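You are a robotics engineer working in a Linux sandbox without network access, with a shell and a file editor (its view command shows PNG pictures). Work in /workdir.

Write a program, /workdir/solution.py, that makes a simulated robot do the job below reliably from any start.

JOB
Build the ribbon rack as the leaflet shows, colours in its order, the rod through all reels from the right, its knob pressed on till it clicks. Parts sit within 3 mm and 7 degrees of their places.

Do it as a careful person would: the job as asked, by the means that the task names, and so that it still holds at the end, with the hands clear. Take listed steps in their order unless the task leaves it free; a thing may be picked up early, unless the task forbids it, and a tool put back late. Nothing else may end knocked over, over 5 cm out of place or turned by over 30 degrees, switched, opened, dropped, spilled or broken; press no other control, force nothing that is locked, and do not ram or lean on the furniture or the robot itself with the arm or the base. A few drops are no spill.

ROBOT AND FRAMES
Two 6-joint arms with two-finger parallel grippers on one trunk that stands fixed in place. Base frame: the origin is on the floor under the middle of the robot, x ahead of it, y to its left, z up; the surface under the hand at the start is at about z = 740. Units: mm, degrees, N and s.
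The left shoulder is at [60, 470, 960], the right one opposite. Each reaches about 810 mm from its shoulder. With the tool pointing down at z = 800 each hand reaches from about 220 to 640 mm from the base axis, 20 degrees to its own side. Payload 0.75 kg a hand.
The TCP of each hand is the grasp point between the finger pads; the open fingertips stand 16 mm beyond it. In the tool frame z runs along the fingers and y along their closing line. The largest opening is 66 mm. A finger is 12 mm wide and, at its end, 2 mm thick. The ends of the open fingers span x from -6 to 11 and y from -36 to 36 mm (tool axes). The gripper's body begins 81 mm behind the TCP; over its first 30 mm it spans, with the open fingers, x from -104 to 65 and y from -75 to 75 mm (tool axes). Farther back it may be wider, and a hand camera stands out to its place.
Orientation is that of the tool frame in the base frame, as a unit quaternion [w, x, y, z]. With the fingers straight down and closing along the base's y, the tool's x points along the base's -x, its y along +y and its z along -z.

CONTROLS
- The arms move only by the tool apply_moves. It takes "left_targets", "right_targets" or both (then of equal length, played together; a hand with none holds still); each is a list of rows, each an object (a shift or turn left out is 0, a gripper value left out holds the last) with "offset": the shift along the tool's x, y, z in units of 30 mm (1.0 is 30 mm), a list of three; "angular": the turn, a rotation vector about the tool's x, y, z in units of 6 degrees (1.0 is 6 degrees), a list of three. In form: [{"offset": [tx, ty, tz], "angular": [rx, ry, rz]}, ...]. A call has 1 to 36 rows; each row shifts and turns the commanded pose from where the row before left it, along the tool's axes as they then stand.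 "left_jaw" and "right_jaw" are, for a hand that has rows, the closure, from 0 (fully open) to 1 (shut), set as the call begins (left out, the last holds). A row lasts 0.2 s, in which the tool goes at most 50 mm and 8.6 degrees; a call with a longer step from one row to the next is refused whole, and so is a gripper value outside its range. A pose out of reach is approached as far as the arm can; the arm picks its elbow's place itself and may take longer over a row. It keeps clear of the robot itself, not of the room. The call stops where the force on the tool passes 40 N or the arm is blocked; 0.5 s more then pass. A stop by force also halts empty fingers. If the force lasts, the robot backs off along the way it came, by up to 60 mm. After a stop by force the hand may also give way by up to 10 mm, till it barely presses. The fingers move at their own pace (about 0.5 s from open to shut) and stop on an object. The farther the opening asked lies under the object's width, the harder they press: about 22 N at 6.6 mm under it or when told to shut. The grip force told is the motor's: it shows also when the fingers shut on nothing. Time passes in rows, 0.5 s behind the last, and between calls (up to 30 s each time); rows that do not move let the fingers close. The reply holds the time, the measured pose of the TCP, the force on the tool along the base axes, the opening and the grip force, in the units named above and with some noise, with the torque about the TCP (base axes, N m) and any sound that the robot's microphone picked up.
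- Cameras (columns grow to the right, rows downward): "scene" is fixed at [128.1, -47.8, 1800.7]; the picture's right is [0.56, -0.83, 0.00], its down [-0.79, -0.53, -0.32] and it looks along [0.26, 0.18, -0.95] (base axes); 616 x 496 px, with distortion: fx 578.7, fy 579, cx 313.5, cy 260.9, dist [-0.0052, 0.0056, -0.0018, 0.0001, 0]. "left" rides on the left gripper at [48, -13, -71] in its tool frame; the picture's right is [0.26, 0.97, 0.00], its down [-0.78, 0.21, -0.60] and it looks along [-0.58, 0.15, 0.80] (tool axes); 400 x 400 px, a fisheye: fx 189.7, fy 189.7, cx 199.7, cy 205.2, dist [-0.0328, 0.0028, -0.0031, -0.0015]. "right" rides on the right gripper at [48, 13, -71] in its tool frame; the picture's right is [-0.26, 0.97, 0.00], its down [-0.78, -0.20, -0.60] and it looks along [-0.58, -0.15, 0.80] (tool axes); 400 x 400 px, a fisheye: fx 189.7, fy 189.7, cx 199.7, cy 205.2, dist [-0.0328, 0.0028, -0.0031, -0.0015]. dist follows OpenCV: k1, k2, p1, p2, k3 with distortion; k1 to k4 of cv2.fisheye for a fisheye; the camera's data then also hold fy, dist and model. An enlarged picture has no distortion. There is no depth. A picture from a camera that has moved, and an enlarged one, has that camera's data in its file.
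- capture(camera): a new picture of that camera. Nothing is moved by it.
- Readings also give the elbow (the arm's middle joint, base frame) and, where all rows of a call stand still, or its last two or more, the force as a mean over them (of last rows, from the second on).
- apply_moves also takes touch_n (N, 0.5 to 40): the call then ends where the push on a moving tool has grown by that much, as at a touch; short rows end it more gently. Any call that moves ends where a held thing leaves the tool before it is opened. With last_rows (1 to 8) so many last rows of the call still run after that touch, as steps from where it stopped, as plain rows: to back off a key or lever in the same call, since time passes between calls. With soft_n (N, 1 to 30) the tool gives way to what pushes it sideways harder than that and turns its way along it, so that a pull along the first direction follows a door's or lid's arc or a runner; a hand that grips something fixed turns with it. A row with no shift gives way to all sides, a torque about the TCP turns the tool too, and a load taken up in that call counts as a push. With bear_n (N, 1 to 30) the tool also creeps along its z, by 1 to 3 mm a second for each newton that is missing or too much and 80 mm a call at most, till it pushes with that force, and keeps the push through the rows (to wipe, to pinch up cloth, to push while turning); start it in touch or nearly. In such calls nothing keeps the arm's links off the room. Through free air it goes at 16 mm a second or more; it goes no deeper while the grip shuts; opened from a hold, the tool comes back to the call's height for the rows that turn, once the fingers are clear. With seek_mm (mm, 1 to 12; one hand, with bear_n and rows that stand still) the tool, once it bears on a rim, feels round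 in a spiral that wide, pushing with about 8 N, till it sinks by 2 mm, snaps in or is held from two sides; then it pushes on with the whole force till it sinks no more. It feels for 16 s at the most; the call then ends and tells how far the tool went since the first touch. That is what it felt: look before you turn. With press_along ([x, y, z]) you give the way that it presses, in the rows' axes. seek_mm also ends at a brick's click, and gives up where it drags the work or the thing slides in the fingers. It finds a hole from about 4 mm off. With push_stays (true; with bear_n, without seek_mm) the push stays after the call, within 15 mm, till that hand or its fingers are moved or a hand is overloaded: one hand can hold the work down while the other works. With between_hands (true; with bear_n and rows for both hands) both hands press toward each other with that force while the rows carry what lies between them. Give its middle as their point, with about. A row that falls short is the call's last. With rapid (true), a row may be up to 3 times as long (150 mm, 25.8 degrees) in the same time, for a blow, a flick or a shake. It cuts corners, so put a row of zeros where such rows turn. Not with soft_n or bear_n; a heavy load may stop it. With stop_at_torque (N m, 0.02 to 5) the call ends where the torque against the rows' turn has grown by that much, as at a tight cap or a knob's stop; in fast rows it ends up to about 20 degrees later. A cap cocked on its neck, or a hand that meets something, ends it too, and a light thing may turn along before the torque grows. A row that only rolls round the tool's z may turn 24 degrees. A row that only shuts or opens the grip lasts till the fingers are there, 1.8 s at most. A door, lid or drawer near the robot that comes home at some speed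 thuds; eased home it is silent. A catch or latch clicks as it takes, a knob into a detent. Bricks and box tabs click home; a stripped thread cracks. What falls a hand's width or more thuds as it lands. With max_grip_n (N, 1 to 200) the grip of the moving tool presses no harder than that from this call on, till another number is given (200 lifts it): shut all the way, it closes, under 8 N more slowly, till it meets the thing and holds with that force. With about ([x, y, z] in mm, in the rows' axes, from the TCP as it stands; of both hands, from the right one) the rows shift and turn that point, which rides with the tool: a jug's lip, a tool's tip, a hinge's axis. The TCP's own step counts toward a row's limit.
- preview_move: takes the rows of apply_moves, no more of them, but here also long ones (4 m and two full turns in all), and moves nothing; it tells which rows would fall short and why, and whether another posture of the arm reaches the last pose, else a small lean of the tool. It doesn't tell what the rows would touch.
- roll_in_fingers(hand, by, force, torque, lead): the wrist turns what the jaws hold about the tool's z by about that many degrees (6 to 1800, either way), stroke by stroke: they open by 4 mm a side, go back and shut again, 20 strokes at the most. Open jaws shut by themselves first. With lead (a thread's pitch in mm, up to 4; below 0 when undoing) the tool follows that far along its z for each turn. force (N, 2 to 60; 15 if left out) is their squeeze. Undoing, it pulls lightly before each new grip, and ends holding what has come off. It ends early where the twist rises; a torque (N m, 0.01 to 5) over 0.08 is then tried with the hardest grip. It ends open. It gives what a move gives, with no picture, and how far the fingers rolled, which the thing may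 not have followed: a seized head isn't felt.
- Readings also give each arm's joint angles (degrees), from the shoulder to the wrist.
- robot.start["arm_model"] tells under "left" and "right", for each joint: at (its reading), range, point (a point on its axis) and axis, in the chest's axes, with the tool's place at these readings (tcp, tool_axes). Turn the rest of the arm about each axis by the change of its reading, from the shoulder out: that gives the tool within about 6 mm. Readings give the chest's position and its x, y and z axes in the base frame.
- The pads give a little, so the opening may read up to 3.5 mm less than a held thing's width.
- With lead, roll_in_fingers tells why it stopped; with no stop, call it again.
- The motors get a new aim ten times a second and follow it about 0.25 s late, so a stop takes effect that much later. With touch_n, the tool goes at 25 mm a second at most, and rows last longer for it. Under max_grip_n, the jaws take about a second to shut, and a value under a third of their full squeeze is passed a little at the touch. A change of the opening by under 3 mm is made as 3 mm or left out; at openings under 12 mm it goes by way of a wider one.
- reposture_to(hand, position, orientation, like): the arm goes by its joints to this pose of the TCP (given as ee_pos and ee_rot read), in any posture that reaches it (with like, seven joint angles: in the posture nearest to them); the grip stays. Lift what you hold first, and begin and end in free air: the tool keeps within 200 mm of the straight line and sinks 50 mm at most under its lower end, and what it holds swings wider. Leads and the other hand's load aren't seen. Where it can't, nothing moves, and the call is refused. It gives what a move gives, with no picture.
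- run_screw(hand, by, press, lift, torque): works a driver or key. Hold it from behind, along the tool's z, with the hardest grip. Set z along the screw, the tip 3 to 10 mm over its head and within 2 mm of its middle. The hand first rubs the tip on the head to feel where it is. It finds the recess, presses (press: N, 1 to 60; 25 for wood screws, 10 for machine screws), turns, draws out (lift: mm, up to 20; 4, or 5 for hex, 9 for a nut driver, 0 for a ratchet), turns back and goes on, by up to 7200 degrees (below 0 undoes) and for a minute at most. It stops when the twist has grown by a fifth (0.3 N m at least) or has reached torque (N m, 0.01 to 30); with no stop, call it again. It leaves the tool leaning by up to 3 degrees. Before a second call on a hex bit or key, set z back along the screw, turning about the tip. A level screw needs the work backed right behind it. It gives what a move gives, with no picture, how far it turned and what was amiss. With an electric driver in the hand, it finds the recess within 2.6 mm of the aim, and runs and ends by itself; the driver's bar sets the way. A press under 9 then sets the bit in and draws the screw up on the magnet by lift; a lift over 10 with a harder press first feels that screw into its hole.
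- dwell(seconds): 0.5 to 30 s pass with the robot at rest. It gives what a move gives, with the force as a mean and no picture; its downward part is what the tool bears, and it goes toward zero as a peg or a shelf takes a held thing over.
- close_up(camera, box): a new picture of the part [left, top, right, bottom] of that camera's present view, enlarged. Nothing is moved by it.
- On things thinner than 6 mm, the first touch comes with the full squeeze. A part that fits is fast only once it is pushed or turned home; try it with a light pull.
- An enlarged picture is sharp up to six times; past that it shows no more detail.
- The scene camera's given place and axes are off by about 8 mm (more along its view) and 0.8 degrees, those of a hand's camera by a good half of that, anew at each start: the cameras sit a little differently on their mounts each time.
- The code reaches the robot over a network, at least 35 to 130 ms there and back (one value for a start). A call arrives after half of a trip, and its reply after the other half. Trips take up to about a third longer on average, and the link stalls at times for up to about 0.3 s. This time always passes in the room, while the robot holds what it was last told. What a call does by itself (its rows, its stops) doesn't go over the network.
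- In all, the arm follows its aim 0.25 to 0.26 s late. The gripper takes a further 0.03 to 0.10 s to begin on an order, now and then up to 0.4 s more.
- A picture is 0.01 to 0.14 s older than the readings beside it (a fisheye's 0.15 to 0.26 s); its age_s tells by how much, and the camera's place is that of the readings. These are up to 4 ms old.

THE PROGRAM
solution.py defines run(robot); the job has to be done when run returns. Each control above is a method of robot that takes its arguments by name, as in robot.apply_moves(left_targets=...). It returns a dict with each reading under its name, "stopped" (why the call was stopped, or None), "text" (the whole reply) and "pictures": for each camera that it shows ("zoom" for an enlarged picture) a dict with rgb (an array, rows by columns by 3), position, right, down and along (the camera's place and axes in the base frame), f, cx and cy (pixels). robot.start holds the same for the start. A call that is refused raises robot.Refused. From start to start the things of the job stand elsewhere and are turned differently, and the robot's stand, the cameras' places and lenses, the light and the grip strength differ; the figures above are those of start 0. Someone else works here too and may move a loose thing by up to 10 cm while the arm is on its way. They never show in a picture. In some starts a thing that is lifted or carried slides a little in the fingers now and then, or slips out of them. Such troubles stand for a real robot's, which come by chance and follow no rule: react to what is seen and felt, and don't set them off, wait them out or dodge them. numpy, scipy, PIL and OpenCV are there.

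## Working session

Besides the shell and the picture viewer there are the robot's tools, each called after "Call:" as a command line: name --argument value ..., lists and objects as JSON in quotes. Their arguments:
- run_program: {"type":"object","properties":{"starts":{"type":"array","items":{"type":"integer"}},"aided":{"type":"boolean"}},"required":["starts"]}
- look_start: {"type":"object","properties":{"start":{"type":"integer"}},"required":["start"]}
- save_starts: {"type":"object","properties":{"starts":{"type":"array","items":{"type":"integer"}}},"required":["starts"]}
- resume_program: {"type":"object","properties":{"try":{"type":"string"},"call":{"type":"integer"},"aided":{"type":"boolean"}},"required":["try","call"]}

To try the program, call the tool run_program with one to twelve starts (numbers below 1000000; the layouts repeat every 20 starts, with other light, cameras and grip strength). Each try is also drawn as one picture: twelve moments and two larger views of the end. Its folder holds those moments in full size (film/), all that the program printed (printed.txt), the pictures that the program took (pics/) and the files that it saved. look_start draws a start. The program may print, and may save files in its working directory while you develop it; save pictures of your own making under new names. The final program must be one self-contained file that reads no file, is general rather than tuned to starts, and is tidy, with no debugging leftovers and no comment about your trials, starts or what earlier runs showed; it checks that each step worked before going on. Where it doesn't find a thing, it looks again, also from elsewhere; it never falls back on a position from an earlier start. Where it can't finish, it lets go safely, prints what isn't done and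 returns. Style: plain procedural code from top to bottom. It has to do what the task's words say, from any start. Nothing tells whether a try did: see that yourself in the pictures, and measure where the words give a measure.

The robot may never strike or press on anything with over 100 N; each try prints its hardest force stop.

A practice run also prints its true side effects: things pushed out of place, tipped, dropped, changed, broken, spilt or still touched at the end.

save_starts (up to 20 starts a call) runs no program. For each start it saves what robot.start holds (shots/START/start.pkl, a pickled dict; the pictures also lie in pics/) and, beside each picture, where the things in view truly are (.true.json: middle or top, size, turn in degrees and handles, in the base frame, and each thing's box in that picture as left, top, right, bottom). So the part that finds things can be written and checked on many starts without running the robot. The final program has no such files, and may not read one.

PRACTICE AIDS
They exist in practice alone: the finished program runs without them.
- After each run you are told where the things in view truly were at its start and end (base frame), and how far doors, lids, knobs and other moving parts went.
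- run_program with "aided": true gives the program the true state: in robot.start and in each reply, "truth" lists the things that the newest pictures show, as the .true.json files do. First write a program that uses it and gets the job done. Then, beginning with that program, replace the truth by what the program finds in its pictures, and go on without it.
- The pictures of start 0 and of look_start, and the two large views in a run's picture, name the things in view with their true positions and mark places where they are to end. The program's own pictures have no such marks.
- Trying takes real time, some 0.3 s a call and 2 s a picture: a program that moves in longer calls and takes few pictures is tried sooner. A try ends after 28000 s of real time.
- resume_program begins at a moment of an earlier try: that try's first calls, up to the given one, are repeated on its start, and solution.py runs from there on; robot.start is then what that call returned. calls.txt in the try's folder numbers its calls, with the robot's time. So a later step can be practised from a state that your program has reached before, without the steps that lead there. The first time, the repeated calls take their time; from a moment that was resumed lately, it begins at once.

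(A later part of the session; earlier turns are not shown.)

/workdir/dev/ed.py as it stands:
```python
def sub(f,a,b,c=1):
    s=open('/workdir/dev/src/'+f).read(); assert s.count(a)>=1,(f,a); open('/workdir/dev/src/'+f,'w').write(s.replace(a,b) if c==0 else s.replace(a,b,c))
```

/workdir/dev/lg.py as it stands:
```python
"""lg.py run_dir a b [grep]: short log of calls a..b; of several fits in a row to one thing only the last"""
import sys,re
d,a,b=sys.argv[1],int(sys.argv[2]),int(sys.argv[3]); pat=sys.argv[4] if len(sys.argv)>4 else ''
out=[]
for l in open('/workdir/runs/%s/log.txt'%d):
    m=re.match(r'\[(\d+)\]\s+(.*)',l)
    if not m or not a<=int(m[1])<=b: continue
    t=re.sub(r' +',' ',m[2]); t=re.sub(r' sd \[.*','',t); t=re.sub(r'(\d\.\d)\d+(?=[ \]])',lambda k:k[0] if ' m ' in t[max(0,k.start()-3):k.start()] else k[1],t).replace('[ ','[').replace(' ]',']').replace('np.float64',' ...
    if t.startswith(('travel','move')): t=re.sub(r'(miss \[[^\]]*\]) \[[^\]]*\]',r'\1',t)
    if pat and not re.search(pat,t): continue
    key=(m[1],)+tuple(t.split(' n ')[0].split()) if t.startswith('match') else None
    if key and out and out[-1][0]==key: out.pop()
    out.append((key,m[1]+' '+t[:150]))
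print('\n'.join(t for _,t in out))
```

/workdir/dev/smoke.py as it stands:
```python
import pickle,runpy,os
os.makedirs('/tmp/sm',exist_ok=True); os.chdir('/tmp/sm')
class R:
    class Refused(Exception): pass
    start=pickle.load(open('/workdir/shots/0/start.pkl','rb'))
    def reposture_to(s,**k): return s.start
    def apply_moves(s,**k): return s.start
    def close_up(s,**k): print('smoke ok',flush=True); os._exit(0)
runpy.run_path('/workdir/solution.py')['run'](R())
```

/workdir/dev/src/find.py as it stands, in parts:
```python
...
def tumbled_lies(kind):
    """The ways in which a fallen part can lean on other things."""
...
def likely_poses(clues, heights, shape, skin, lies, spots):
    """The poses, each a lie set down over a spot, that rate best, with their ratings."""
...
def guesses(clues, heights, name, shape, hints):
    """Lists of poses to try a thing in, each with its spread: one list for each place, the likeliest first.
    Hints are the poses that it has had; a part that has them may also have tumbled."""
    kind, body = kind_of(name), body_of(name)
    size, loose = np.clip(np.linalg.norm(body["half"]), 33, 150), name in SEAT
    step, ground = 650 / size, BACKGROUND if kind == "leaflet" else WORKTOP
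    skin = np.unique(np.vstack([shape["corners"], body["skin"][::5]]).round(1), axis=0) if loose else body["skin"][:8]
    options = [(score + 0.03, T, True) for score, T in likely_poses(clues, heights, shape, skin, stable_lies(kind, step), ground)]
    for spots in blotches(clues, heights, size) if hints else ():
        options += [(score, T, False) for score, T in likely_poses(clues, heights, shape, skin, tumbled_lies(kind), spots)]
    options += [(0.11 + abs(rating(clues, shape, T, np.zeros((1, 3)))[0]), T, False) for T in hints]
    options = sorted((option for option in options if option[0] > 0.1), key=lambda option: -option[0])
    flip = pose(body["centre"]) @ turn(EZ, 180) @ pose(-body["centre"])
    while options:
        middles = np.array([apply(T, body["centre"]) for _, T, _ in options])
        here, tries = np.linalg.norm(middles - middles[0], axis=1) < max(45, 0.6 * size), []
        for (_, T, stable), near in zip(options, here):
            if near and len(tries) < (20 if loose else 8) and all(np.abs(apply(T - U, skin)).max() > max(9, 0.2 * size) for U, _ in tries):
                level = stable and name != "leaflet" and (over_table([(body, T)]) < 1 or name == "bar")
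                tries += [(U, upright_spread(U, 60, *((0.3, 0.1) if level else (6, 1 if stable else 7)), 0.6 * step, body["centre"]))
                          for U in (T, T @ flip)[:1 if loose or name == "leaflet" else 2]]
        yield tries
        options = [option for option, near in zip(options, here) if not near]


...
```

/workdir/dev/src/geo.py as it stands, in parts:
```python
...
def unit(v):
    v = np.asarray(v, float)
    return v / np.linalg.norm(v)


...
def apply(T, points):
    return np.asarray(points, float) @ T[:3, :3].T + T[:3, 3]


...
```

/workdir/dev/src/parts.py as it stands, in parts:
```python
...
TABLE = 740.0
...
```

View /workdir/dev/v.png

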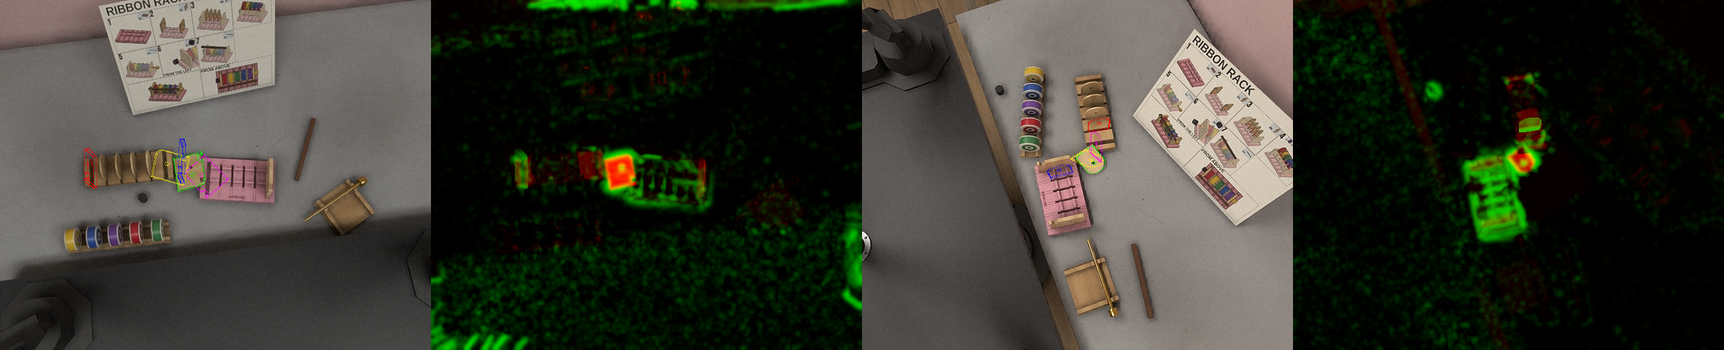

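```bash
cd /workdir/dev; python3 - <<'EOF'
from ed import sub
sub('find.py','''        options += [(score, T, False) for score, T in likely_poses(clues, heights, shape, skin, tumbled_lies(kind), spots)]
''','''        options += [(score * (1 - 0.004 * (apply(T, body["centre"])[2] - TABLE)), T, False)
                    for score, T in likely_poses(clues, heights, shape, skin, tumbled_lies(kind), spots)]
''')
sub('find.py','''        middles = np.array([apply(T, body["centre"]) for _, T, _ in options])
        here, tries = np.linalg.norm(middles - middles[0], axis=1) < max(45, 0.6 * size), []
''','''        middles = np.array([apply(clues["back"] @ T, body["centre"]) for _, T, _ in options])
        here, tries = np.linalg.norm(np.cross(middles, unit(middles[0])), axis=1) < max(40, 0.6 * size), []
''')
EOF
python3 t_ref.py 22:96 > o1.txt & python3 t_ref.py 27:125 22:204 36:152; wait; cat o1.txt; ./b.sh debug; python3 smoke.py; cp -r src src_027
```

```text
27:125 divider 0 true [424.  17. 753.]: 0.48/20(19) 0.07/20(121) 0.13/13(49) 0.11/16(63) 0.02/2(112) 22s
22:204 divider 3 true [444. 333. 783.]: 0.09/20(18) 0.00/1(416) 0.07/4(160) 24s
36:152 divider 2 true [394.  14. 785.]: 0.09/20(262) 0.18/13(227) 0.10/20(53) 0.09/2(230) 0.08/7(289) 21s
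22:96 end 0 true [410. 110. 755.]: 0.51/20(21) 0.04/1(249) 0.10/6(76) 0.16/20(45) 0.04/20(57) 56s
smoke ok
```

Call:
run_program --starts '[40,42,43,44,45,49,47,56,71,58,41,53]' --aided true

```text
start 40: the program ran to its end; ended at 1076 s after 579 calls; force stops 0; side effects: none; picture: runs/027_start40/film.png
truly, at the start (base frame, mm): ribbon rack base middle [445.0, 25.0, 752.0], turned 164.0 degrees; rack end middle [430.0, 492.0, 784.0], turned -81.0 degrees; rack divider middle [436.0, 453.0, 783.0], turned -81.0 degrees; rack divider middle [443.0, 413.0, 783.0], turned -81.0 degrees; rack divider middle [449.0, 374.0, 783.0], turned -81.0 degrees; rack divider middle [455.0, 334.0, 783.0], turned -81.0 degrees; rack end middle [461.0, 295.0, 784.0], turned -81.0 degrees; red satin reel middle [292.0, 263.0, 778.0], turned 82.0 degrees; yellow satin reel middle [314.0, 424.0, 778.0], turned 82.0 degrees; green satin reel middle [285.0, 210.0, 778.0], turned 83.0 degrees; blue satin reel middle [307.0, 370.0, 778.0], turned 82.0 degrees; purple satin reel middle [300.0, 317.0, 778.0], turned 82.0 degrees; reel rod middle [370.0, -266.0, 760.0], turned 29.0 degrees; guide bar middle [454.0, -126.0, 746.0], turned 173.0 degrees; rod knob middle [291.0, 123.0, 750.0], turned 3.0 degrees; slotted stand middle [446.0, 393.0, 750.0], turned -81.0 degrees
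truly, at the end (base frame, mm): ribbon rack base middle [428.0, 51.0, 752.0], turned -101.0 degrees; rack end middle [443.0, 129.0, 786.0], turned -101.0 degrees; rack divider middle [429.0, 3.0, 785.0], turned -101.0 degrees; rack divider middle [435.0, 33.0, 785.0], turned -101.0 degrees; rack divider middle [441.0, 64.0, 785.0], turned -101.0 degrees; rack divider middle [447.0, 94.0, 785.0], turned -101.0 degrees; rack end middle [412.0, -27.0, 786.0], turned -101.0 degrees; red satin reel middle [448.0, 108.0, 789.0], turned -10.0 degrees; yellow satin reel middle [443.0, 79.0, 789.0], turned -11.0 degrees; green satin reel middle [437.0, 48.0, 789.0], turned -11.0 degrees; blue satin reel middle [432.0, 19.0, 789.0], turned -11.0 degrees; purple satin reel middle [426.0, -11.0, 789.0], turned -11.0 degrees; reel rod middle [437.0, 48.0, 792.0], turned -2.0 degrees; guide bar middle [395.0, 55.0, 818.0], turned -101.0 degrees; rod knob middle [455.0, 143.0, 792.0], turned 169.0 degrees; reel cradle middle [299.0, 317.0, 747.0], turned -98.0 degrees
[61] INJECT end 1
[63] Trouble while setting in the end 1: stopped in row 7 (left hand): the held thing left the tool; the commanded pose is now the meas
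[64] Trouble while setting in the end 1: the end 1 has slipped out of the fingers
[364] INJECT knob
[368] Trouble while pressing the knob on: injected drop
[369] Trouble while pressing the knob on: the knob has slipped out of the fingers
[526] INJECT bar
[530] Trouble while laying the bar: injected drop
[532] Trouble while laying the bar: the bar has slipped out of the fingers
[578] The rack is built.
worst bar [ 2.4 -1.2  0. ] x: 0.6 -0.4 0.7 0.3 0.8 0.4 2.2 0.7 1.2 -0.4 -0.8 -0.1 -0.2 2.4
calls 579 cpu 281 rss 418

start 42: the program ran to its end; ended at 1007 s after 512 calls; force stops 1, the hardest at 45 N; side effects: none; picture: runs/027_start42/film.png
truly, at the start (base frame, mm): ribbon rack base middle [387.0, -14.0, 752.0], turned 71.0 degrees; rack end middle [444.0, 373.0, 784.0], turned -91.0 degrees; rack divider middle [443.0, 333.0, 783.0], turned -91.0 degrees; rack divider middle [442.0, 293.0, 783.0], turned -91.0 degrees; rack divider middle [441.0, 253.0, 783.0], turned -91.0 degrees; rack divider middle [440.0, 213.0, 783.0], turned -91.0 degrees; rack end middle [439.0, 173.0, 784.0], turned -91.0 degrees; red satin reel middle [259.0, 262.0, 778.0], turned 89.0 degrees; yellow satin reel middle [263.0, 424.0, 778.0], turned 88.0 degrees; green satin reel middle [258.0, 208.0, 778.0], turned 89.0 degrees; blue satin reel middle [262.0, 370.0, 778.0], turned 88.0 degrees; purple satin reel middle [260.0, 316.0, 778.0], turned 89.0 degrees; reel rod middle [280.0, -262.0, 760.0], turned 25.0 degrees; guide bar middle [437.0, -217.0, 746.0], turned 155.0 degrees; rod knob middle [355.0, 243.0, 750.0], turned -52.0 degrees; slotted stand middle [442.0, 273.0, 750.0], turned -91.0 degrees
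truly, at the end (base frame, mm): ribbon rack base middle [386.0, -15.0, 752.0], turned -106.0 degrees; rack end middle [409.0, 61.0, 786.0], turned -106.0 degrees; rack divider middle [383.0, -63.0, 785.0], turned -106.0 degrees; rack divider middle [392.0, -34.0, 785.0], turned -106.0 degrees; rack divider middle [400.0, -4.0, 785.0], turned -106.0 degrees; rack divider middle [409.0, 26.0, 785.0], turned -107.0 degrees; rack end middle [364.0, -92.0, 786.0], turned -106.0 degrees; red satin reel middle [414.0, 41.0, 789.0], turned -16.0 degrees; yellow satin reel middle [405.0, 11.0, 789.0], turned 163.0 degrees; green satin reel middle [396.0, -18.0, 789.0], turned 163.0 degrees; blue satin reel middle [388.0, -48.0, 789.0], turned 163.0 degrees; purple satin reel middle [379.0, -77.0, 789.0], turned 163.0 degrees; reel rod middle [396.0, -20.0, 792.0], turned -15.0 degrees; guide bar middle [355.0, -7.0, 818.0], turned -106.0 degrees; rod knob middle [424.0, 73.0, 792.0], turned 163.0 degrees; reel cradle middle [261.0, 316.0, 747.0], turned -92.0 degrees
[65] INJECT end 1
[69] Trouble while setting in the end 1: injected drop
[70] Trouble while setting in the end 1: the end 1 has slipped out of the fingers
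[307] INJECT reel 4
[311] Trouble while setting in the reel 4: injected drop
[312] Trouble while setting in the reel 4: the reel 4 has slipped out of the fingers
[402] Trouble while pressing the knob on: stopped in row 2 (left hand): the force on the tool passed its limit at 45 N (the readings are
[416] INJECT knob
[420] Trouble while pressing the knob on: injected drop
[421] Trouble while pressing the knob on: the knob has slipped out of the fingers
[511] The rack is built.
worst knob [ 0.2  2.3 -0.5] x: 0.6 0.1 0.7 1.1 1.1 0.5 0.5 0.8 0.1 0.2 -0.5 0.7 0.2 0.9
calls 512 cpu 241 rss 419

start 43: the program ran to its end; ended at 758 s after 223 calls; force stops 0; side effects: none; picture: runs/027_start43/film.png
truly, at the start (base frame, mm): ribbon rack base middle [501.0, 16.0, 752.0], turned -12.0 degrees; rack end middle [477.0, 382.0, 784.0], turned -73.0 degrees; rack divider middle [489.0, 344.0, 783.0], turned -73.0 degrees; rack divider middle [500.0, 306.0, 783.0], turned -73.0 degrees; rack divider middle [512.0, 267.0, 783.0], turned -73.0 degrees; rack divider middle [523.0, 229.0, 783.0], turned -73.0 degrees; rack end middle [535.0, 191.0, 784.0], turned -73.0 degrees; red satin reel middle [316.0, 304.0, 778.0], turned 89.0 degrees; yellow satin reel middle [318.0, 466.0, 778.0], turned 89.0 degrees; green satin reel middle [315.0, 250.0, 778.0], turned 89.0 degrees; blue satin reel middle [317.0, 412.0, 778.0], turned 89.0 degrees; purple satin reel middle [316.0, 358.0, 778.0], turned 89.0 degrees; reel rod middle [328.0, -239.0, 760.0], turned -7.0 degrees; guide bar middle [443.0, -246.0, 746.0], turned -74.0 degrees; rod knob middle [259.0, 106.0, 750.0], turned 84.0 degrees; slotted stand middle [506.0, 287.0, 750.0], turned -73.0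 degrees
truly, at the end (base frame, mm): ribbon rack base middle [448.0, 36.0, 752.0], turned -98.0 degrees; rack end middle [477.0, 382.0, 784.0], turned -73.0 degrees; rack divider middle [489.0, 344.0, 783.0], turned -73.0 degrees; rack divider middle [500.0, 306.0, 783.0], turned -73.0 degrees; rack divider middle [512.0, 267.0, 783.0], turned -73.0 degrees; rack divider middle [523.0, 229.0, 783.0], turned -73.0 degrees; rack end middle [565.0, 88.0, 744.0], turned -5.0 degrees; red satin reel middle [316.0, 304.0, 778.0], turned 89.0 degrees; yellow satin reel middle [318.0, 466.0, 778.0], turned 89.0 degrees; green satin reel middle [315.0, 250.0, 778.0], turned 89.0 degrees; blue satin reel middle [317.0, 412.0, 778.0], turned 89.0 degrees; purple satin reel middle [316.0, 358.0, 778.0], turned 89.0 degrees; reel rod middle [328.0, -239.0, 760.0], turned -7.0 degrees; guide bar middle [443.0, -246.0, 746.0], turned -74.0 degrees; rod knob middle [259.0, 106.0, 750.0], turned 84.0 degrees; reel cradle middle [316.0, 358.0, 747.0], turned -91.0 degrees
[51] Trouble while laying the base: stopped in row 21 (left hand): the held thing left the tool; the commanded pose is now the measured
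[52] Trouble while laying the base: the base has slipped out of the fingers
[77] INJECT end 1
[81] Trouble while setting in the end 1: injected drop
[82] Trouble while setting in the end 1: the end 1 has slipped out of the fingers
[98] Trouble while setting in the end 1: the end 1 is not where it was
[115] Trouble while setting in the end 1: the end 1 is not where it was
[131] Trouble while setting in the end 1: the end 1 is not where it was
[147] Trouble while setting in the end 1: the end 1 is not where it was
[167] Trouble while setting in the end 1: the end 1 is not where it was
[186] Trouble while setting in the end 1: the end 1 is not where it was
[202] Trouble while setting in the end 1: the end 1 is not where it was
[218] Trouble while setting in the end 1: the end 1 is not where it was
[222] Not done: setting in the end 1, setting in the end 0, setting in the divider 0, setting in the divider 1, setting in the divider 2
worst reel 3 [-385.1 -192.1  -10.8] x: 12.2 -147.8 -155.1 -186.1 -217.1 -248.1 -185.0 -376.7 -193.4 -385.1 -362.5 287.7 52.2 280.0
calls 223 cpu 546 rss 406

start 44: the program ran to its end; ended at 1054 s after 572 calls; force stops 0; side effects: none; picture: runs/027_start44/film.png
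truly, at the start (base frame, mm): ribbon rack base middle [498.0, -14.0, 752.0], turned -107.0 degrees; rack end middle [591.0, 424.0, 784.0], turned -109.0 degrees; rack divider middle [578.0, 386.0, 783.0], turned -109.0 degrees; rack divider middle [565.0, 348.0, 783.0], turned -109.0 degrees; rack divider middle [552.0, 310.0, 783.0], turned -109.0 degrees; rack divider middle [539.0, 272.0, 783.0], turned -109.0 degrees; rack end middle [526.0, 234.0, 784.0], turned -109.0 degrees; red satin reel middle [338.0, 257.0, 778.0], turned 72.0 degrees; yellow satin reel middle [389.0, 411.0, 778.0], turned 71.0 degrees; green satin reel middle [321.0, 206.0, 778.0], turned 72.0 degrees; blue satin reel middle [372.0, 359.0, 778.0], turned 71.0 degrees; purple satin reel middle [355.0, 308.0, 778.0], turned 71.0 degrees; reel rod middle [387.0, -273.0, 760.0], turned 3.0 degrees; guide bar middle [486.0, -315.0, 746.0], turned 104.0 degrees; rod knob middle [370.0, 9.0, 750.0], turned -137.0 degrees; reel cradle middle [355.0, 308.0, 747.0], turned -109.0 degrees
truly, at the end (base frame, mm): ribbon rack base middle [462.0, 31.0, 752.0], turned -100.0 degrees; rack end middle [476.0, 109.0, 786.0], turned -100.0 degrees; rack divider middle [463.0, -16.0, 785.0], turned -101.0 degrees; rack divider middle [469.0, 14.0, 785.0], turned -100.0 degrees; rack divider middle [475.0, 45.0, 785.0], turned -100.0 degrees; rack divider middle [480.0, 75.0, 785.0], turned -100.0 degrees; rack end middle [447.0, -47.0, 786.0], turned -100.0 degrees; red satin reel middle [483.0, 89.0, 789.0], turned -11.0 degrees; yellow satin reel middle [477.0, 60.0, 789.0], turned -11.0 degrees; green satin reel middle [472.0, 30.0, 789.0], turned -11.0 degrees; blue satin reel middle [466.0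, 0.0, 789.0], turned -11.0 degrees; purple satin reel middle [461.0, -31.0, 789.0], turned -11.0 degrees; reel rod middle [471.0, 28.0, 792.0], turned -1.0 degrees; guide bar middle [430.0, 36.0, 818.0], turned 79.0 degrees; rod knob middle [489.0, 123.0, 792.0], turned -10.0 degrees; reel cradle middle [355.0, 308.0, 747.0], turned -108.0 degrees
[119] INJECT divider 0
[123] Trouble while setting in the divider 0: injected drop
[124] Trouble while setting in the divider 0: the divider 0 has slipped out of the fingers
[237] INJECT reel 0
[241] Trouble while setting in the reel 0: injected drop
[242] Trouble while setting in the reel 0: the reel 0 has slipped out of the fingers
[300] INJECT reel 2
[304] Trouble while setting in the reel 2: injected drop
[305] Trouble while setting in the reel 2: the reel 2 has slipped out of the fingers
[378] INJECT reel 4
[382] Trouble while setting in the reel 4: injected drop
[383] Trouble while setting in the reel 4: the reel 4 has slipped out of the fingers
[531] INJECT bar
[535] Trouble while laying the bar: injected drop
[537] Trouble while laying the bar: the bar has slipped out of the fingers
[571] The rack is built.
worst reel 0 [1.2 0.6 0.2] x: 0.8 -0.6 0.0 -0.5 0.0 -0.4 1.2 -0.2 -0.8 -1.2 -0.8 0.1 -0.0 0.6
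calls 572 cpu 228 rss 397

start 45: the program ran to its end; ended at 1087 s after 549 calls; force stops 0; side effects: none; picture: runs/027_start45/film.png
truly, at the start (base frame, mm): ribbon rack base middle [449.0, -22.0, 752.0], turned 100.0 degrees; rack end middle [542.0, 344.0, 784.0], turned -81.0 degrees; rack divider middle [549.0, 305.0, 783.0], turned -81.0 degrees; rack divider middle [555.0, 265.0, 783.0], turned -81.0 degrees; rack divider middle [561.0, 226.0, 783.0], turned -81.0 degrees; rack divider middle [568.0, 186.0, 783.0], turned -81.0 degrees; rack end middle [574.0, 147.0, 784.0], turned -81.0 degrees; red satin reel middle [382.0, 274.0, 778.0], turned 75.0 degrees; yellow satin reel middle [423.0, 431.0, 778.0], turned 75.0 degrees; green satin reel middle [368.0, 222.0, 778.0], turned 76.0 degrees; blue satin reel middle [409.0, 378.0, 778.0], turned 75.0 degrees; purple satin reel middle [396.0, 326.0, 778.0], turned 75.0 degrees; reel rod middle [444.0, -322.0, 760.0], turned -1.0 degrees; guide bar middle [384.0, -335.0, 762.0], turned -90.0 degrees; rod knob middle [303.0, 102.0, 750.0], turned 42.0 degrees; rod rest middle [414.0, -335.0, 751.0], turned -90.0 degrees
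truly, at the end (base frame, mm): ribbon rack base middle [402.0, -14.0, 752.0], turned -105.0 degrees; rack end middle [422.0, 63.0, 786.0], turned -105.0 degrees; rack divider middle [400.0, -62.0, 785.0], turned -105.0 degrees; rack divider middle [408.0, -32.0, 785.0], turned -105.0 degrees; rack divider middle [416.0, -2.0, 785.0], turned -105.0 degrees; rack divider middle [424.0, 28.0, 785.0], turned -105.0 degrees; rack end middle [382.0, -91.0, 786.0], turned -105.0 degrees; red satin reel middle [427.0, 42.0, 789.0], turned -15.0 degrees; yellow satin reel middle [419.0, 13.0, 789.0], turned 167.0 degrees; green satin reel middle [412.0, -16.0, 789.0], turned -15.0 degrees; blue satin reel middle [404.0, -47.0, 789.0], turned -15.0 degrees; purple satin reel middle [397.0, -76.0, 789.0], turned -15.0 degrees; reel rod middle [412.0, -17.0, 792.0], turned 166.0 degrees; guide bar middle [371.0, -8.0, 818.0], turned 75.0 degrees; rod knob middle [436.0, 77.0, 792.0], turned -14.0 degrees; reel cradle middle [396.0, 326.0, 747.0], turned -105.0 degrees
[43] Trouble while laying the base: stopped in row 13 (right hand): the held thing left the tool; the commanded pose is now the measure
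[45] Trouble while laying the base: the base has slipped out of the fingers
[214] INJECT reel 1
[218] Trouble while setting in the reel 1: injected drop
[219] Trouble while setting in the reel 1: the reel 1 has slipped out of the fingers
[340] INJECT rod
[344] Trouble while threading the rod: injected drop
[346] Trouble while threading the rod: the rod has slipped out of the fingers
[405] INJECT knob
[409] Trouble while pressing the knob on: injected drop
[410] Trouble while pressing the knob on: the knob has slipped out of the fingers
[505] INJECT bar
[509] Trouble while laying the bar: injected drop
[511] Trouble while laying the bar: the bar has slipped out of the fingers
[548] The rack is built.
worst bar [2.2 0.5 0. ] x: 0.4 -0.4 0.2 0.3 0.3 0.4 1.4 0.5 -0.7 0.4 -0.8 -1.0 -1.4 2.2
calls 549 cpu 223 rss 391

start 49: the program ran to its end; ended at 1691 s after 788 calls; force stops 2, the hardest at 45 N; side effects: none; picture: runs/027_start49/film.png
truly, at the start (base frame, mm): ribbon rack base middle [420.0, -39.0, 752.0], turned 121.0 degrees; rack end middle [585.0, 368.0, 784.0], turned -97.0 degrees; rack divider middle [580.0, 328.0, 783.0], turned -97.0 degrees; rack divider middle [575.0, 289.0, 783.0], turned -97.0 degrees; rack divider middle [570.0, 249.0, 783.0], turned -97.0 degrees; rack divider middle [565.0, 209.0, 783.0], turned -97.0 degrees; rack end middle [560.0, 170.0, 784.0], turned -97.0 degrees; red satin reel middle [330.0, 240.0, 778.0], turned 83.0 degrees; yellow satin reel middle [350.0, 401.0, 778.0], turned 83.0 degrees; green satin reel middle [323.0, 186.0, 778.0], turned 83.0 degrees; blue satin reel middle [343.0, 347.0, 778.0], turned 83.0 degrees; purple satin reel middle [336.0, 294.0, 778.0], turned 83.0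 degrees; reel rod middle [444.0, -340.0, 760.0], turned -28.0 degrees; guide bar middle [384.0, -325.0, 762.0], turned -117.0 degrees; rod knob middle [459.0, 107.0, 750.0], turned 82.0 degrees; rod rest middle [411.0, -338.0, 751.0], turned -117.0 degrees
truly, at the end (base frame, mm): ribbon rack base middle [355.0, -20.0, 752.0], turned -104.0 degrees; rack end middle [374.0, 57.0, 786.0], turned -104.0 degrees; rack divider middle [354.0, -68.0, 785.0], turned -104.0 degrees; rack divider middle [361.0, -38.0, 785.0], turned 76.0 degrees; rack divider middle [368.0, -8.0, 785.0], turned -104.0 degrees; rack divider middle [376.0, 22.0, 785.0], turned -104.0 degrees; rack end middle [336.0, -98.0, 786.0], turned -104.0 degrees; red satin reel middle [379.0, 36.0, 789.0], turned -14.0 degrees; yellow satin reel middle [372.0, 7.0, 789.0], turned 166.0 degrees; green satin reel middle [365.0, -23.0, 789.0], turned 166.0 degrees; blue satin reel middle [358.0, -52.0, 789.0], turned 166.0 degrees; purple satin reel middle [350.0, -82.0, 789.0], turned 166.0 degrees; reel rod middle [364.0, -24.0, 792.0], turned 170.0 degrees; guide bar middle [324.0, -13.0, 818.0], turned -104.0 degrees; rod knob middle [387.0, 70.0, 792.0], turned 166.0 degrees; rod rest middle [411.0, -338.0, 751.0], turned -117.0 degrees
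[71] Trouble while laying the base: the base is not where it was
[169] INJECT divider 1
[173] Trouble while setting in the divider 1: injected drop
[174] Trouble while setting in the divider 1: the divider 1 has slipped out of the fingers
[191] Trouble while setting in the divider 1: the divider 1 is not where it was
[218] Trouble while setting in the divider 1: the divider 1 is not where it was
[235] Trouble while setting in the divider 1: the divider 1 is not where it was
[319] INJECT divider 2
[323] Trouble while setting in the divider 2: injected drop
[324] Trouble while setting in the divider 2: the divider 2 has slipped out of the fingers
[434] INJECT reel 2
[438] Trouble while setting in the reel 2: injected drop
[439] Trouble while setting in the reel 2: the reel 2 has slipped out of the fingers
[521] INJECT rod
[525] Trouble while threading the rod: injected drop
[527] Trouble while threading the rod: the rod has slipped out of the fingers
[600] INJECT knob
[604] Trouble while pressing the knob on: injected drop
[605] Trouble while pressing the knob on: the knob has slipped out of the fingers
[710] Trouble while laying the bar: stopped in row 2 (right hand): the force on the tool passed its limit at 45 N (the readings are from
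[718] Trouble while laying the bar: stopped in row 7 (right hand): the force on the tool passed its limit at 43 N (the readings are from
[727] Trouble while laying the bar: the bar is not where it was
[746] INJECT bar
[750] Trouble while laying the bar: injected drop
[752] Trouble while laying the bar: the bar has slipped out of the fingers
[787] The rack is built.
worst reel 0 [ 1.9 -0.3  0.2] x: 0.7 0.3 0.7 0.7 0.5 0.3 1.9 0.7 0.5 -0.7 -0.6 0.4 0.2 0.7
calls 788 cpu 424 rss 419

start 47: the program ran to its end; ended at 729 s after 240 calls; force stops 0; side effects: none; picture: runs/027_start47/film.png
truly, at the start (base frame, mm): ribbon rack base middle [457.0, -72.0, 752.0], turned 11.0 degrees; rack end middle [512.0, 250.0, 784.0], turned -103.0 degrees; rack divider middle [503.0, 211.0, 783.0], turned -103.0 degrees; rack divider middle [494.0, 172.0, 783.0], turned -103.0 degrees; rack divider middle [486.0, 133.0, 783.0], turned -103.0 degrees; rack divider middle [477.0, 94.0, 783.0], turned -103.0 degrees; rack end middle [468.0, 55.0, 784.0], turned -103.0 degrees; red satin reel middle [302.0, 169.0, 778.0], turned 67.0 degrees; yellow satin reel middle [365.0, 318.0, 778.0], turned 67.0 degrees; green satin reel middle [280.0, 120.0, 778.0], turned 67.0 degrees; blue satin reel middle [344.0, 269.0, 778.0], turned 67.0 degrees; purple satin reel middle [323.0, 219.0, 778.0], turned 67.0 degrees; reel rod middle [325.0, -283.0, 760.0], turned -4.0 degrees; guide bar middle [420.0, -332.0, 746.0], turned 79.0 degrees; rod knob middle [267.0, -8.0, 750.0], turned 108.0 degrees; reel cradle middle [323.0, 219.0, 747.0], turned -113.0 degrees
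truly, at the end (base frame, mm): ribbon rack base middle [457.0, -72.0, 752.0], turned 11.0 degrees; rack end middle [512.0, 250.0, 784.0], turned -103.0 degrees; rack divider middle [503.0, 211.0, 783.0], turned -103.0 degrees; rack divider middle [494.0, 172.0, 783.0], turned -103.0 degrees; rack divider middle [486.0, 133.0, 783.0], turned -103.0 degrees; rack divider middle [477.0, 94.0, 783.0], turned -103.0 degrees; rack end middle [468.0, 55.0, 784.0], turned -103.0 degrees; red satin reel middle [302.0, 169.0, 778.0], turned 67.0 degrees; yellow satin reel middle [365.0, 318.0, 778.0], turned 67.0 degrees; green satin reel middle [280.0, 120.0, 778.0], turned 67.0 degrees; blue satin reel middle [344.0, 269.0, 778.0], turned 67.0 degrees; purple satin reel middle [323.0, 219.0, 778.0], turned 67.0 degrees; reel rod middle [325.0, -283.0, 760.0], turned -4.0 degrees; guide bar middle [420.0, -332.0, 746.0], turned 79.0 degrees; rod knob middle [267.0, -8.0, 750.0], turned 108.0 degrees; rod rest middle [294.0, -295.0, 751.0], turned -93.0 degrees
[33] Trouble while finding the parts: the ribbons' colours cannot be made out
[56] Trouble while finding the parts: the ribbons' colours cannot be made out
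[79] Trouble while finding the parts: the ribbons' colours cannot be made out
[102] Trouble while finding the parts: the ribbons' colours cannot be made out
[124] Trouble while finding the parts: the ribbons' colours cannot be made out
[146] Trouble while finding the parts: the ribbons' colours cannot be made out
[169] Trouble while finding the parts: the ribbons' colours cannot be made out
[192] Trouble while finding the parts: the ribbons' colours cannot be made out
[215] Trouble while finding the parts: the ribbons' colours cannot be made out
[237] Trouble while finding the parts: the ribbons' colours cannot be made out
[239] Not done: finding the parts, laying the base, setting in the end 1, setting in the end 0, setting in the divider 0, setting in the
worst reel 1 [ 15.1 390.4 -10.8] x: 115.0 -45.0 97.8 66.8 35.8 4.8 -44.2 15.1 -137.1 -76.9 -138.0 -171.1 -79.0 -85.9
calls 240 cpu 533 rss 304

start 56: the program ran to its end; ended at 980 s after 540 calls; force stops 0; side effects: none; picture: runs/027_start56/film.png
truly, at the start (base frame, mm): ribbon rack base middle [495.0, -59.0, 752.0], turned -111.0 degrees; rack end middle [545.0, 309.0, 784.0], turned -98.0 degrees; rack divider middle [540.0, 269.0, 783.0], turned -98.0 degrees; rack divider middle [535.0, 230.0, 783.0], turned -98.0 degrees; rack divider middle [529.0, 190.0, 783.0], turned -98.0 degrees; rack divider middle [524.0, 150.0, 783.0], turned -98.0 degrees; rack end middle [519.0, 111.0, 784.0], turned -98.0 degrees; red satin reel middle [413.0, 242.0, 778.0], turned 89.0 degrees; yellow satin reel middle [415.0, 404.0, 778.0], turned 89.0 degrees; green satin reel middle [412.0, 188.0, 778.0], turned 89.0 degrees; blue satin reel middle [414.0, 350.0, 778.0], turned 89.0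 degrees; purple satin reel middle [413.0, 296.0, 778.0], turned 89.0 degrees; reel rod middle [337.0, -229.0, 760.0], turned -18.0 degrees; guide bar middle [415.0, -393.0, 746.0], turned 90.0 degrees; rod knob middle [346.0, 142.0, 750.0], turned 68.0 degrees; rod rest middle [304.0, -233.0, 751.0], turned -107.0 degrees
truly, at the end (base frame, mm): ribbon rack base middle [352.0, -2.0, 752.0], turned -96.0 degrees; rack end middle [360.0, 78.0, 786.0], turned -96.0 degrees; rack divider middle [357.0, -49.0, 785.0], turned -96.0 degrees; rack divider middle [360.0, -18.0, 785.0], turned 84.0 degrees; rack divider middle [363.0, 13.0, 785.0], turned -96.0 degrees; rack divider middle [366.0, 43.0, 785.0], turned -96.0 degrees; rack end middle [344.0, -81.0, 786.0], turned -96.0 degrees; red satin reel middle [367.0, 57.0, 789.0], turned -5.0 degrees; yellow satin reel middle [364.0, 29.0, 789.0], turned -6.0 degrees; green satin reel middle [361.0, -2.0, 789.0], turned 174.0 degrees; blue satin reel middle [358.0, -33.0, 789.0], turned 174.0 degrees; purple satin reel middle [355.0, -64.0, 789.0], turned 174.0 degrees; reel rod middle [361.0, -4.0, 792.0], turned -10.0 degrees; guide bar middle [319.0, 1.0, 818.0], turned -96.0 degrees; rod knob middle [371.0, 92.0, 792.0], turned -6.0 degrees; reel cradle middle [414.0, 296.0, 747.0], turned -91.0 degrees
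[143] INJECT divider 2
[147] Trouble while setting in the divider 2: injected drop
[148] Trouble while setting in the divider 2: the divider 2 has slipped out of the fingers
[248] INJECT reel 1
[252] Trouble while setting in the reel 1: injected drop
[253] Trouble while setting in the reel 1: the reel 1 has slipped out of the fingers
[481] Trouble while laying the bar: the bar does not lie in its place
[491] INJECT bar
[495] Trouble while laying the bar: injected drop
[497] Trouble while laying the bar: the bar has slipped out of the fingers
[539] The rack is built.
worst reel 0 [ 1.8 -1.2  0.2] x: -0.4 -0.6 0.3 -0.6 -0.4 -0.3 1.8 -1.1 -0.9 -0.8 -0.7 -0.3 -0.2 0.5
calls 540 cpu 223 rss 418

start 71: the program ran to its end; ended at 351 s after 181 calls; force stops 0; side effects: none; picture: runs/027_start71/film.png
truly, at the start (base frame, mm): ribbon rack base middle [451.0, -273.0, 752.0], turned -86.0 degrees; rack end middle [480.0, 217.0, 784.0], turned -105.0 degrees; rack divider middle [469.0, 178.0, 783.0], turned -105.0 degrees; rack divider middle [459.0, 139.0, 783.0], turned -105.0 degrees; rack divider middle [449.0, 101.0, 783.0], turned -105.0 degrees; rack divider middle [439.0, 62.0, 783.0], turned -105.0 degrees; rack end middle [429.0, 23.0, 784.0], turned -105.0 degrees; red satin reel middle [252.0, 140.0, 778.0], turned 80.0 degrees; yellow satin reel middle [281.0, 300.0, 778.0], turned 79.0 degrees; green satin reel middle [242.0, 87.0, 778.0], turned 80.0 degrees; blue satin reel middle [271.0, 247.0, 778.0], turned 79.0 degrees; purple satin reel middle [262.0, 193.0, 778.0], turned 80.0 degrees; reel rod middle [276.0, -394.0, 760.0], turned -7.0 degrees; guide bar middle [312.0, -140.0, 746.0], turned -104.0 degrees; rod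 knob middle [236.0, -95.0, 750.0], turned 141.0 degrees; slotted stand middle [454.0, 120.0, 750.0], turned -105.0 degrees
truly, at the end (base frame, mm): ribbon rack base middle [345.0, -100.0, 752.0], turned -115.0 degrees; rack end middle [480.0, 217.0, 784.0], turned -105.0 degrees; rack divider middle [469.0, 178.0, 783.0], turned -105.0 degrees; rack divider middle [459.0, 139.0, 783.0], turned -105.0 degrees; rack divider middle [449.0, 101.0, 783.0], turned -105.0 degrees; rack divider middle [439.0, 62.0, 783.0], turned -105.0 degrees; rack end middle [500.0, -98.0, 778.0], turned -150.0 degrees; red satin reel middle [252.0, 140.0, 778.0], turned 80.0 degrees; yellow satin reel middle [281.0, 300.0, 778.0], turned 79.0 degrees; green satin reel middle [242.0, 87.0, 778.0], turned 80.0 degrees; blue satin reel middle [271.0, 247.0, 778.0], turned 79.0 degrees; purple satin reel middle [262.0, 193.0, 778.0], turned 80.0 degrees; reel rod middle [276.0, -394.0, 760.0], turned -7.0 degrees; guide bar middle [597.0, -329.0, 746.0], turned -117.0 degrees; rod knob middle [236.0, -95.0, 750.0], turned 141.0 degrees; rod rest middle [245.0, -404.0, 751.0], turned -96.0 degrees
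[90] Trouble while setting in the end 1: a place is out of the left hand's reach
[97] Trouble while setting in the end 1: a place is out of the left hand's reach
[106] Trouble while setting in the end 1: a place is out of the left hand's reach
[115] Trouble while setting in the end 1: a place is out of the left hand's reach
[123] Trouble while setting in the end 1: a place is out of the left hand's reach
[135] Trouble while setting in the end 1: a place is out of the left hand's reach
[142] Trouble while setting in the end 1: a place is out of the left hand's reach
[149] Trouble while setting in the end 1: a place is out of the left hand's reach
[157] Trouble while setting in the end 1: a place is out of the left hand's reach
[169] Trouble while setting in the end 1: a place is out of the left hand's reach
[180] Not done: setting in the end 1, setting in the end 0, setting in the divider 0, setting in the divider 1, setting in the divider 2
worst reel 1 [-304.5 -237.1  -10.8] x: 12.7 -147.3 -140.0 -171.0 -202.0 -233.0 -116.2 -304.5 -125.9 -314.2 -292.5 294.3 136.8 101.0
calls 181 cpu 129 rss 416

start 58: the program ran to its end; ended at 691 s after 403 calls; force stops 0; side effects: none; picture: runs/027_start58/film.png
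truly, at the start (base frame, mm): ribbon rack base middle [569.0, -10.0, 752.0], turned -62.0 degrees; rack end middle [564.0, 425.0, 784.0], turned -77.0 degrees; rack divider middle [573.0, 386.0, 783.0], turned -77.0 degrees; rack divider middle [582.0, 347.0, 783.0], turned -77.0 degrees; rack divider middle [591.0, 308.0, 783.0], turned -77.0 degrees; rack divider middle [600.0, 269.0, 783.0], turned -77.0 degrees; rack end middle [609.0, 230.0, 784.0], turned -77.0 degrees; red satin reel middle [371.0, 144.0, 778.0], turned 93.0 degrees; yellow satin reel middle [363.0, 305.0, 778.0], turned 93.0 degrees; green satin reel middle [373.0, 90.0, 778.0], turned 93.0 degrees; blue satin reel middle [366.0, 251.0, 778.0], turned 92.0 degrees; purple satin reel middle [368.0, 198.0, 778.0], turned 93.0 degrees; reel rod middle [385.0, -221.0, 760.0], turned -15.0 degrees; guide bar middle [324.0, -219.0, 762.0], turned -104.0 degrees; rod knob middle [399.0, 22.0, 750.0], turned 2.0 degrees; rod rest middle [353.0, -227.0, 751.0], turned -104.0 degrees
truly, at the end (base frame, mm): ribbon rack base middle [500.0, 30.0, 752.0], turned -93.0 degrees; rack end middle [504.0, 109.0, 786.0], turned -93.0 degrees; rack divider middle [507.0, -17.0, 785.0], turned -93.0 degrees; rack divider middle [509.0, 14.0, 785.0], turned -93.0 degrees; rack divider middle [510.0, 45.0, 785.0], turned -93.0 degrees; rack divider middle [512.0, 76.0, 785.0], turned -93.0 degrees; rack end middle [496.0, -50.0, 786.0], turned -93.0 degrees; red satin reel middle [514.0, 90.0, 789.0], turned -3.0 degrees; yellow satin reel middle [512.0, 61.0, 789.0], turned -3.0 degrees; green satin reel middle [510.0, 31.0, 789.0], turned -3.0 degrees; blue satin reel middle [509.0, 0.0, 789.0], turned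 -3.0 degrees; purple satin reel middle [507.0, -31.0, 789.0], turned -3.0 degrees; reel rod middle [510.0, 28.0, 792.0], turned -179.0 degrees; guide bar middle [468.0, 32.0, 818.0], turned -93.0 degrees; rod knob middle [515.0, 125.0, 792.0], turned -3.0 degrees
[44] Trouble while laying the base: stopped in row 10 (left hand): the held thing left the tool; the commanded pose is now the measured
[45] Trouble while laying the base: the base has slipped out of the fingers
[402] The rack is built.
worst reel 3 [-1.5  0.6  0.2] x: 0.9 0.1 -0.1 -0.0 0.0 0.1 1.3 -0.6 -1.5 -1.5 -1.4 0.2 -0.4 -0.3
calls 403 cpu 152 rss 416

start 41: the program ran to its end; ended at 673 s after 386 calls; force stops 0; side effects: none; picture: runs/027_start41/film.png
truly, at the start (base frame, mm): ribbon rack base middle [331.0, -23.0, 752.0], turned 168.0 degrees; rack end middle [518.0, 297.0, 784.0], turned -109.0 degrees; rack divider middle [505.0, 259.0, 783.0], turned -109.0 degrees; rack divider middle [491.0, 221.0, 783.0], turned -109.0 degrees; rack divider middle [478.0, 184.0, 783.0], turned -109.0 degrees; rack divider middle [465.0, 146.0, 783.0], turned -109.0 degrees; rack end middle [452.0, 108.0, 784.0], turned -109.0 degrees; red satin reel middle [297.0, 277.0, 778.0], turned 100.0 degrees; yellow satin reel middle [269.0, 437.0, 778.0], turned 100.0 degrees; green satin reel middle [307.0, 224.0, 778.0], turned 100.0 degrees; blue satin reel middle [279.0, 384.0, 778.0], turned 100.0 degrees; purple satin reel middle [288.0, 331.0, 778.0], turned 100.0 degrees; reel rod middle [371.0, -322.0, 760.0], turned -20.0 degrees; guide bar middle [332.0, -263.0, 762.0], turned -109.0 degrees; rod knob middle [306.0, 129.0, 750.0], turned -157.0 degrees; reel cradle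 middle [288.0, 331.0, 747.0], turned -80.0 degrees
truly, at the end (base frame, mm): ribbon rack base middle [332.0, -22.0, 752.0], turned -102.0 degrees; rack end middle [350.0, 56.0, 786.0], turned -103.0 degrees; rack divider middle [332.0, -70.0, 785.0], turned -103.0 degrees; rack divider middle [339.0, -39.0, 785.0], turned -102.0 degrees; rack divider middle [345.0, -9.0, 785.0], turned -102.0 degrees; rack divider middle [352.0, 21.0, 785.0], turned -102.0 degrees; rack end middle [315.0, -100.0, 786.0], turned -102.0 degrees; red satin reel middle [355.0, 35.0, 789.0], turned 164.0 degrees; yellow satin reel middle [349.0, 6.0, 789.0], turned 167.0 degrees; green satin reel middle [342.0, -24.0, 789.0], turned -13.0 degrees; blue satin reel middle [335.0, -54.0, 789.0], turned 167.0 degrees; purple satin reel middle [329.0, -83.0, 789.0], turned -13.0 degrees; reel rod middle [341.0, -25.0, 792.0], turned -19.0 degrees; guide bar middle [301.0, -16.0, 818.0], turned 77.0 degrees; rod knob middle [363.0, 69.0, 792.0], turned -13.0 degrees; reel cradle middle [288.0, 331.0, 747.0], turned -80.0 degrees
[385] The rack is built.
worst reel 4 [-1.7 -0.3  0.2] x: -0.0 -0.2 0.3 0.1 -0.3 0.5 1.5 0.1 -0.1 -0.3 -1.7 -0.2 -0.2 0.6
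calls 386 cpu 136 rss 394

start 53: the program ran to its end; ended at 1114 s after 524 calls; force stops 0; side effects: none; picture: runs/027_start53/film.png
truly, at the start (base frame, mm): ribbon rack base middle [386.0, 114.0, 752.0], turned 1.0 degrees; rack end middle [413.0, 486.0, 784.0], turned -84.0 degrees; rack divider middle [417.0, 447.0, 783.0], turned -84.0 degrees; rack divider middle [421.0, 407.0, 783.0], turned -84.0 degrees; rack divider middle [425.0, 367.0, 783.0], turned -84.0 degrees; rack divider middle [429.0, 327.0, 783.0], turned -84.0 degrees; rack end middle [433.0, 287.0, 784.0], turned -84.0 degrees; red satin reel middle [233.0, 278.0, 778.0], turned 81.0 degrees; yellow satin reel middle [259.0, 438.0, 778.0], turned 81.0 degrees; green satin reel middle [225.0, 224.0, 778.0], turned 81.0 degrees; blue satin reel middle [250.0, 384.0, 778.0], turned 81.0 degrees; purple satin reel middle [242.0, 331.0, 778.0], turned 81.0 degrees; reel rod middle [360.0, -223.0, 760.0], turned -19.0 degrees; guide bar middle [320.0, -81.0, 746.0], turned 179.0 degrees; rod knob middle [240.0, 107.0, 750.0], turned -102.0 degrees; slotted stand middle [423.0, 387.0, 750.0], turned -84.0 degrees
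truly, at the end (base frame, mm): ribbon rack base middle [346.0, 108.0, 752.0], turned -90.0 degrees; rack end middle [346.0, 186.0, 786.0], turned -90.0 degrees; rack divider middle [357.0, 61.0, 785.0], turned -90.0 degrees; rack divider middle [357.0, 92.0, 785.0], turned -89.0 degrees; rack divider middle [356.0, 123.0, 785.0], turned 90.0 degrees; rack divider middle [356.0, 154.0, 785.0], turned -90.0 degrees; rack end middle [347.0, 28.0, 786.0], turned -89.0 degrees; red satin reel middle [356.0, 168.0, 789.0], turned 179.0 degrees; yellow satin reel middle [357.0, 139.0, 789.0], turned 1.0 degrees; green satin reel middle [357.0, 109.0, 789.0], turned -180.0 degrees; blue satin reel middle [357.0, 78.0, 789.0], turned 180.0 degrees; purple satin reel middle [357.0, 47.0, 789.0], turned 1.0 degrees; reel rod middle [357.0, 107.0, 792.0], turned -162.0 degrees; guide bar middle [314.0, 107.0, 818.0], turned -90.0 degrees; rod knob middle [356.0, 204.0, 792.0], turned 0.0 degrees; reel cradle middle [241.0, 331.0, 747.0], turned -99.0 degrees
[47] Trouble while laying the base: the base is not where it was
[127] Trouble while setting in the divider 1: stopped in row 17 (left hand): the held thing left the tool; the commanded pose is now the
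[128] Trouble while setting in the divider 1: the divider 1 has slipped out of the fingers
[523] The rack is built.
worst reel 0 [2.  0.  0.2] x: 2.0 0.0 0.5 0.5 0.5 0.5 2.0 0.0 -1.0 -1.0 -1.0 -0.3 -0.7 1.0
calls 524 cpu 291 rss 415
```

```bash
cd /workdir/dev; python3 lg.py 027_start47 0 34 | cut -c1-170 | head -70
```

```text
0 CWD /workdir/runs/027_start47 [335.5, 108.9, 980.8]
0 REGROUP
2 STEP finding the parts
2 FIND leaflet
3 travel left at [213.7 530.3 1059.8] miss [1.3 -0.3 0.1] room 76 w 65.9 3.8s
4 travel right at [217.5 -528.5 1059.8] miss [-2.4 -1.4 0.1] room 76 w 65.9 4.2s
5 likely 19 2450 [(0.58, [693.0, -132.0, 740.0], -74), (0.49, [683.0, -132.0, 740.0], -74), (0.42, [695.0, -128.0, 740.0], -69)] 4.5s
6 match scene leaflet n 238 m 0.82 odd 5.4 chg [-13.6 -2.6 24.7 2.0 0.2 1.5]
7 match scene leaflet n 238 m 0.83 odd 1.1 chg [0.4 0.5 -0.1 0.0 0.0 -0.0]
7 FOUND leaflet scene [634.6 -112.3 740.9] yaw -72.2 up [-0.0 0.0 1.]
7 FIND base
8 likely 65 22472 [(0.62, [435.0, -90.0, 740.0], -175), (0.61, [435.0, -95.0, 740.0], -175), (0.6, [440.0, -95.0, 740.0], -169)] 29.7s
9 match scene base n 975 m 0.54 odd 7.5 chg [11.2 -8.1 -8.7 -0.2 0.5 -5.5]
10 match scene base n 975 m 0.54 odd 0.4 chg [0.8 -0.6 -0.5 -0.0 0.0 -0.0]
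10 FOUND base scene [454.2 -81.9 740.] yaw 10.8 up [-0. -0. 1.]
10 FIND stand
11 match scene base n 975 m 0.48 odd 3.9 chg [0.2 -0.2 0.2 0.0 0.0 0.0]
11 likely 71 22472 [(0.28, [490.0, 140.0, 740.0], -104), (0.27, [485.0, 140.0, 740.0], -104), (0.27, [490.0, 140.0, 740.0], -99)] 45.0s
12 match scene stand n 1760 m 0.37 odd 0.7 chg [-1.1 -3.3 -0.6 0.0 -0.1 0.9]
13 match scene stand n 1660 m 0.25 odd 12.8 chg [-2.8 -7.0 -11.8 -0.3 0.1 -9.2]
14 match scene stand n 1356 m 0.09 odd 0.4 chg [-15.9 -9.5 -0.0 -0.0 0.0 -1.5]
15 match scene stand n 1363 m 0.13 odd 3.7 chg [-22.0 11.1 0.3 -0.0 -0. -5.7]
16 match scene stand n 1437 m 0.04 odd 0.4 chg [7.1 -1.0 0.0 -0.0 0.0 1.8]
17 travel left at [288.2 -26.5 932.8] miss [1.0 -2.8 -0.5] room 32 w 65.9 6.1s
18 match left base n 805 m 0.68 odd 2.3 chg [8.4 28.2 -1.4 1.0 1.2 3.1]
18 likely 71 22472 [(0.16, [230.0, -210.0, 740.0], -17), (0.15, [230.0, -215.0, 740.0], -17), (0.15, [230.0, -210.0, 740.0], -1)] 25.7s
19 match left stand n 974 m 0.14 odd 1.1 chg [-3.2 13.4 2.3 0.2 -0.2 0.7]
20 match left stand n 194 m 0.19 odd 34.2 chg [35.3 29.9 2.8 0.5 0.1 -17.6]
21 match left stand n 918 m 0.18 odd 4.5 chg [-5.5 -10.2 5.0 0.4 0.5 3.8]
22 match left stand n 983 m 0.08 odd 1.6 chg [20.0 -19.5 0.0 0.0 0.2 -3.1]
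23 match left stand n 61 m 0.32 odd 1.3 chg [31.9 -3.1 -0.3 0.0 0.1 -2.9]
24 match left stand n 1367 m 0.12 odd 1.4 chg [-5.3 12.6 1.0 0.1 -0.0 3.3]
25 travel left at [216.4 529. 1059.8] miss [-1.4 0.9 0.2] room 76 w 65.9 5.6s
26 travel right at [359.6 -82.9 933.7] miss [-0.3 2.3 -1.5] room 102 w 65.9 4.6s
27 match right base n 908 m 0.68 odd 2.0 chg [3.9 1.7 2.3 -2.6 0.4 4.3]
27 likely 71 22472 [(0.6, [495.0, 155.0, 740.0], 77), (0.6, [495.0, 155.0, 740.0], -104), (0.6, [495.0, 160.0, 740.0], 77)] 24.1s
28 match right stand n 1081 m 0.56 odd 4.3 chg [-24.1 5.6 -0.7 0.0 -0.3 5.8]
29 match right stand n 1060 m 0.55 odd 0.3 chg [-0.0 0.0 0.0 -0.0 -0.0 0.0]
29 FOUND stand right [493.3 156.9 740.] yaw -102.4 up [0. 0. 1.]
29 match right end 0 n 80 m 0.66 odd 0.5 chg [0.0 0.1 0.0 0.1 0.0 -0.1]
29 match right end 1 n 281 m 0.37 odd 1.1 chg [-0.0 0.2 0.1 -0.0 0.0 -0.3]
29 FIND cradle
30 travel right at [214.9 -530. 1058.8] miss [0.1 0. 1.1] room 76 w 65.9 5.8s
31 match scene stand n 481 m 0.39 odd 0.3 chg [-0.2 0.3 0.1 -0. 0.0 -0.0]
31 match scene base n 975 m 0.50 odd 2.7 chg [0.2 -0.1 0.1 0.0 -0.0 -0.]
31 likely 77 22472 [(0.25, [335.0, 220.0, 740.0], -106), (0.24, [325.0, 225.0, 740.0], -111), (0.24, [340.0, 220.0, 740.0], -106)] 11.5s
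32 match scene cradle n 2225 m 0.53 odd 5.5 chg [0.7 -8.1 -1.0 0.0 -0.0 -6.1]
33 match scene cradle n 2231 m 0.53 odd 0.6 chg [0.0 0.3 -0.4 0.0 -0.0 -0.]
33 FOUND cradle scene [325.7 222.7 739.9] yaw -112.6 up [0. 0. 1.]
33 PRINT Trouble while finding the parts: the ribbons' colours cannot be made out
33 REGROUP
```

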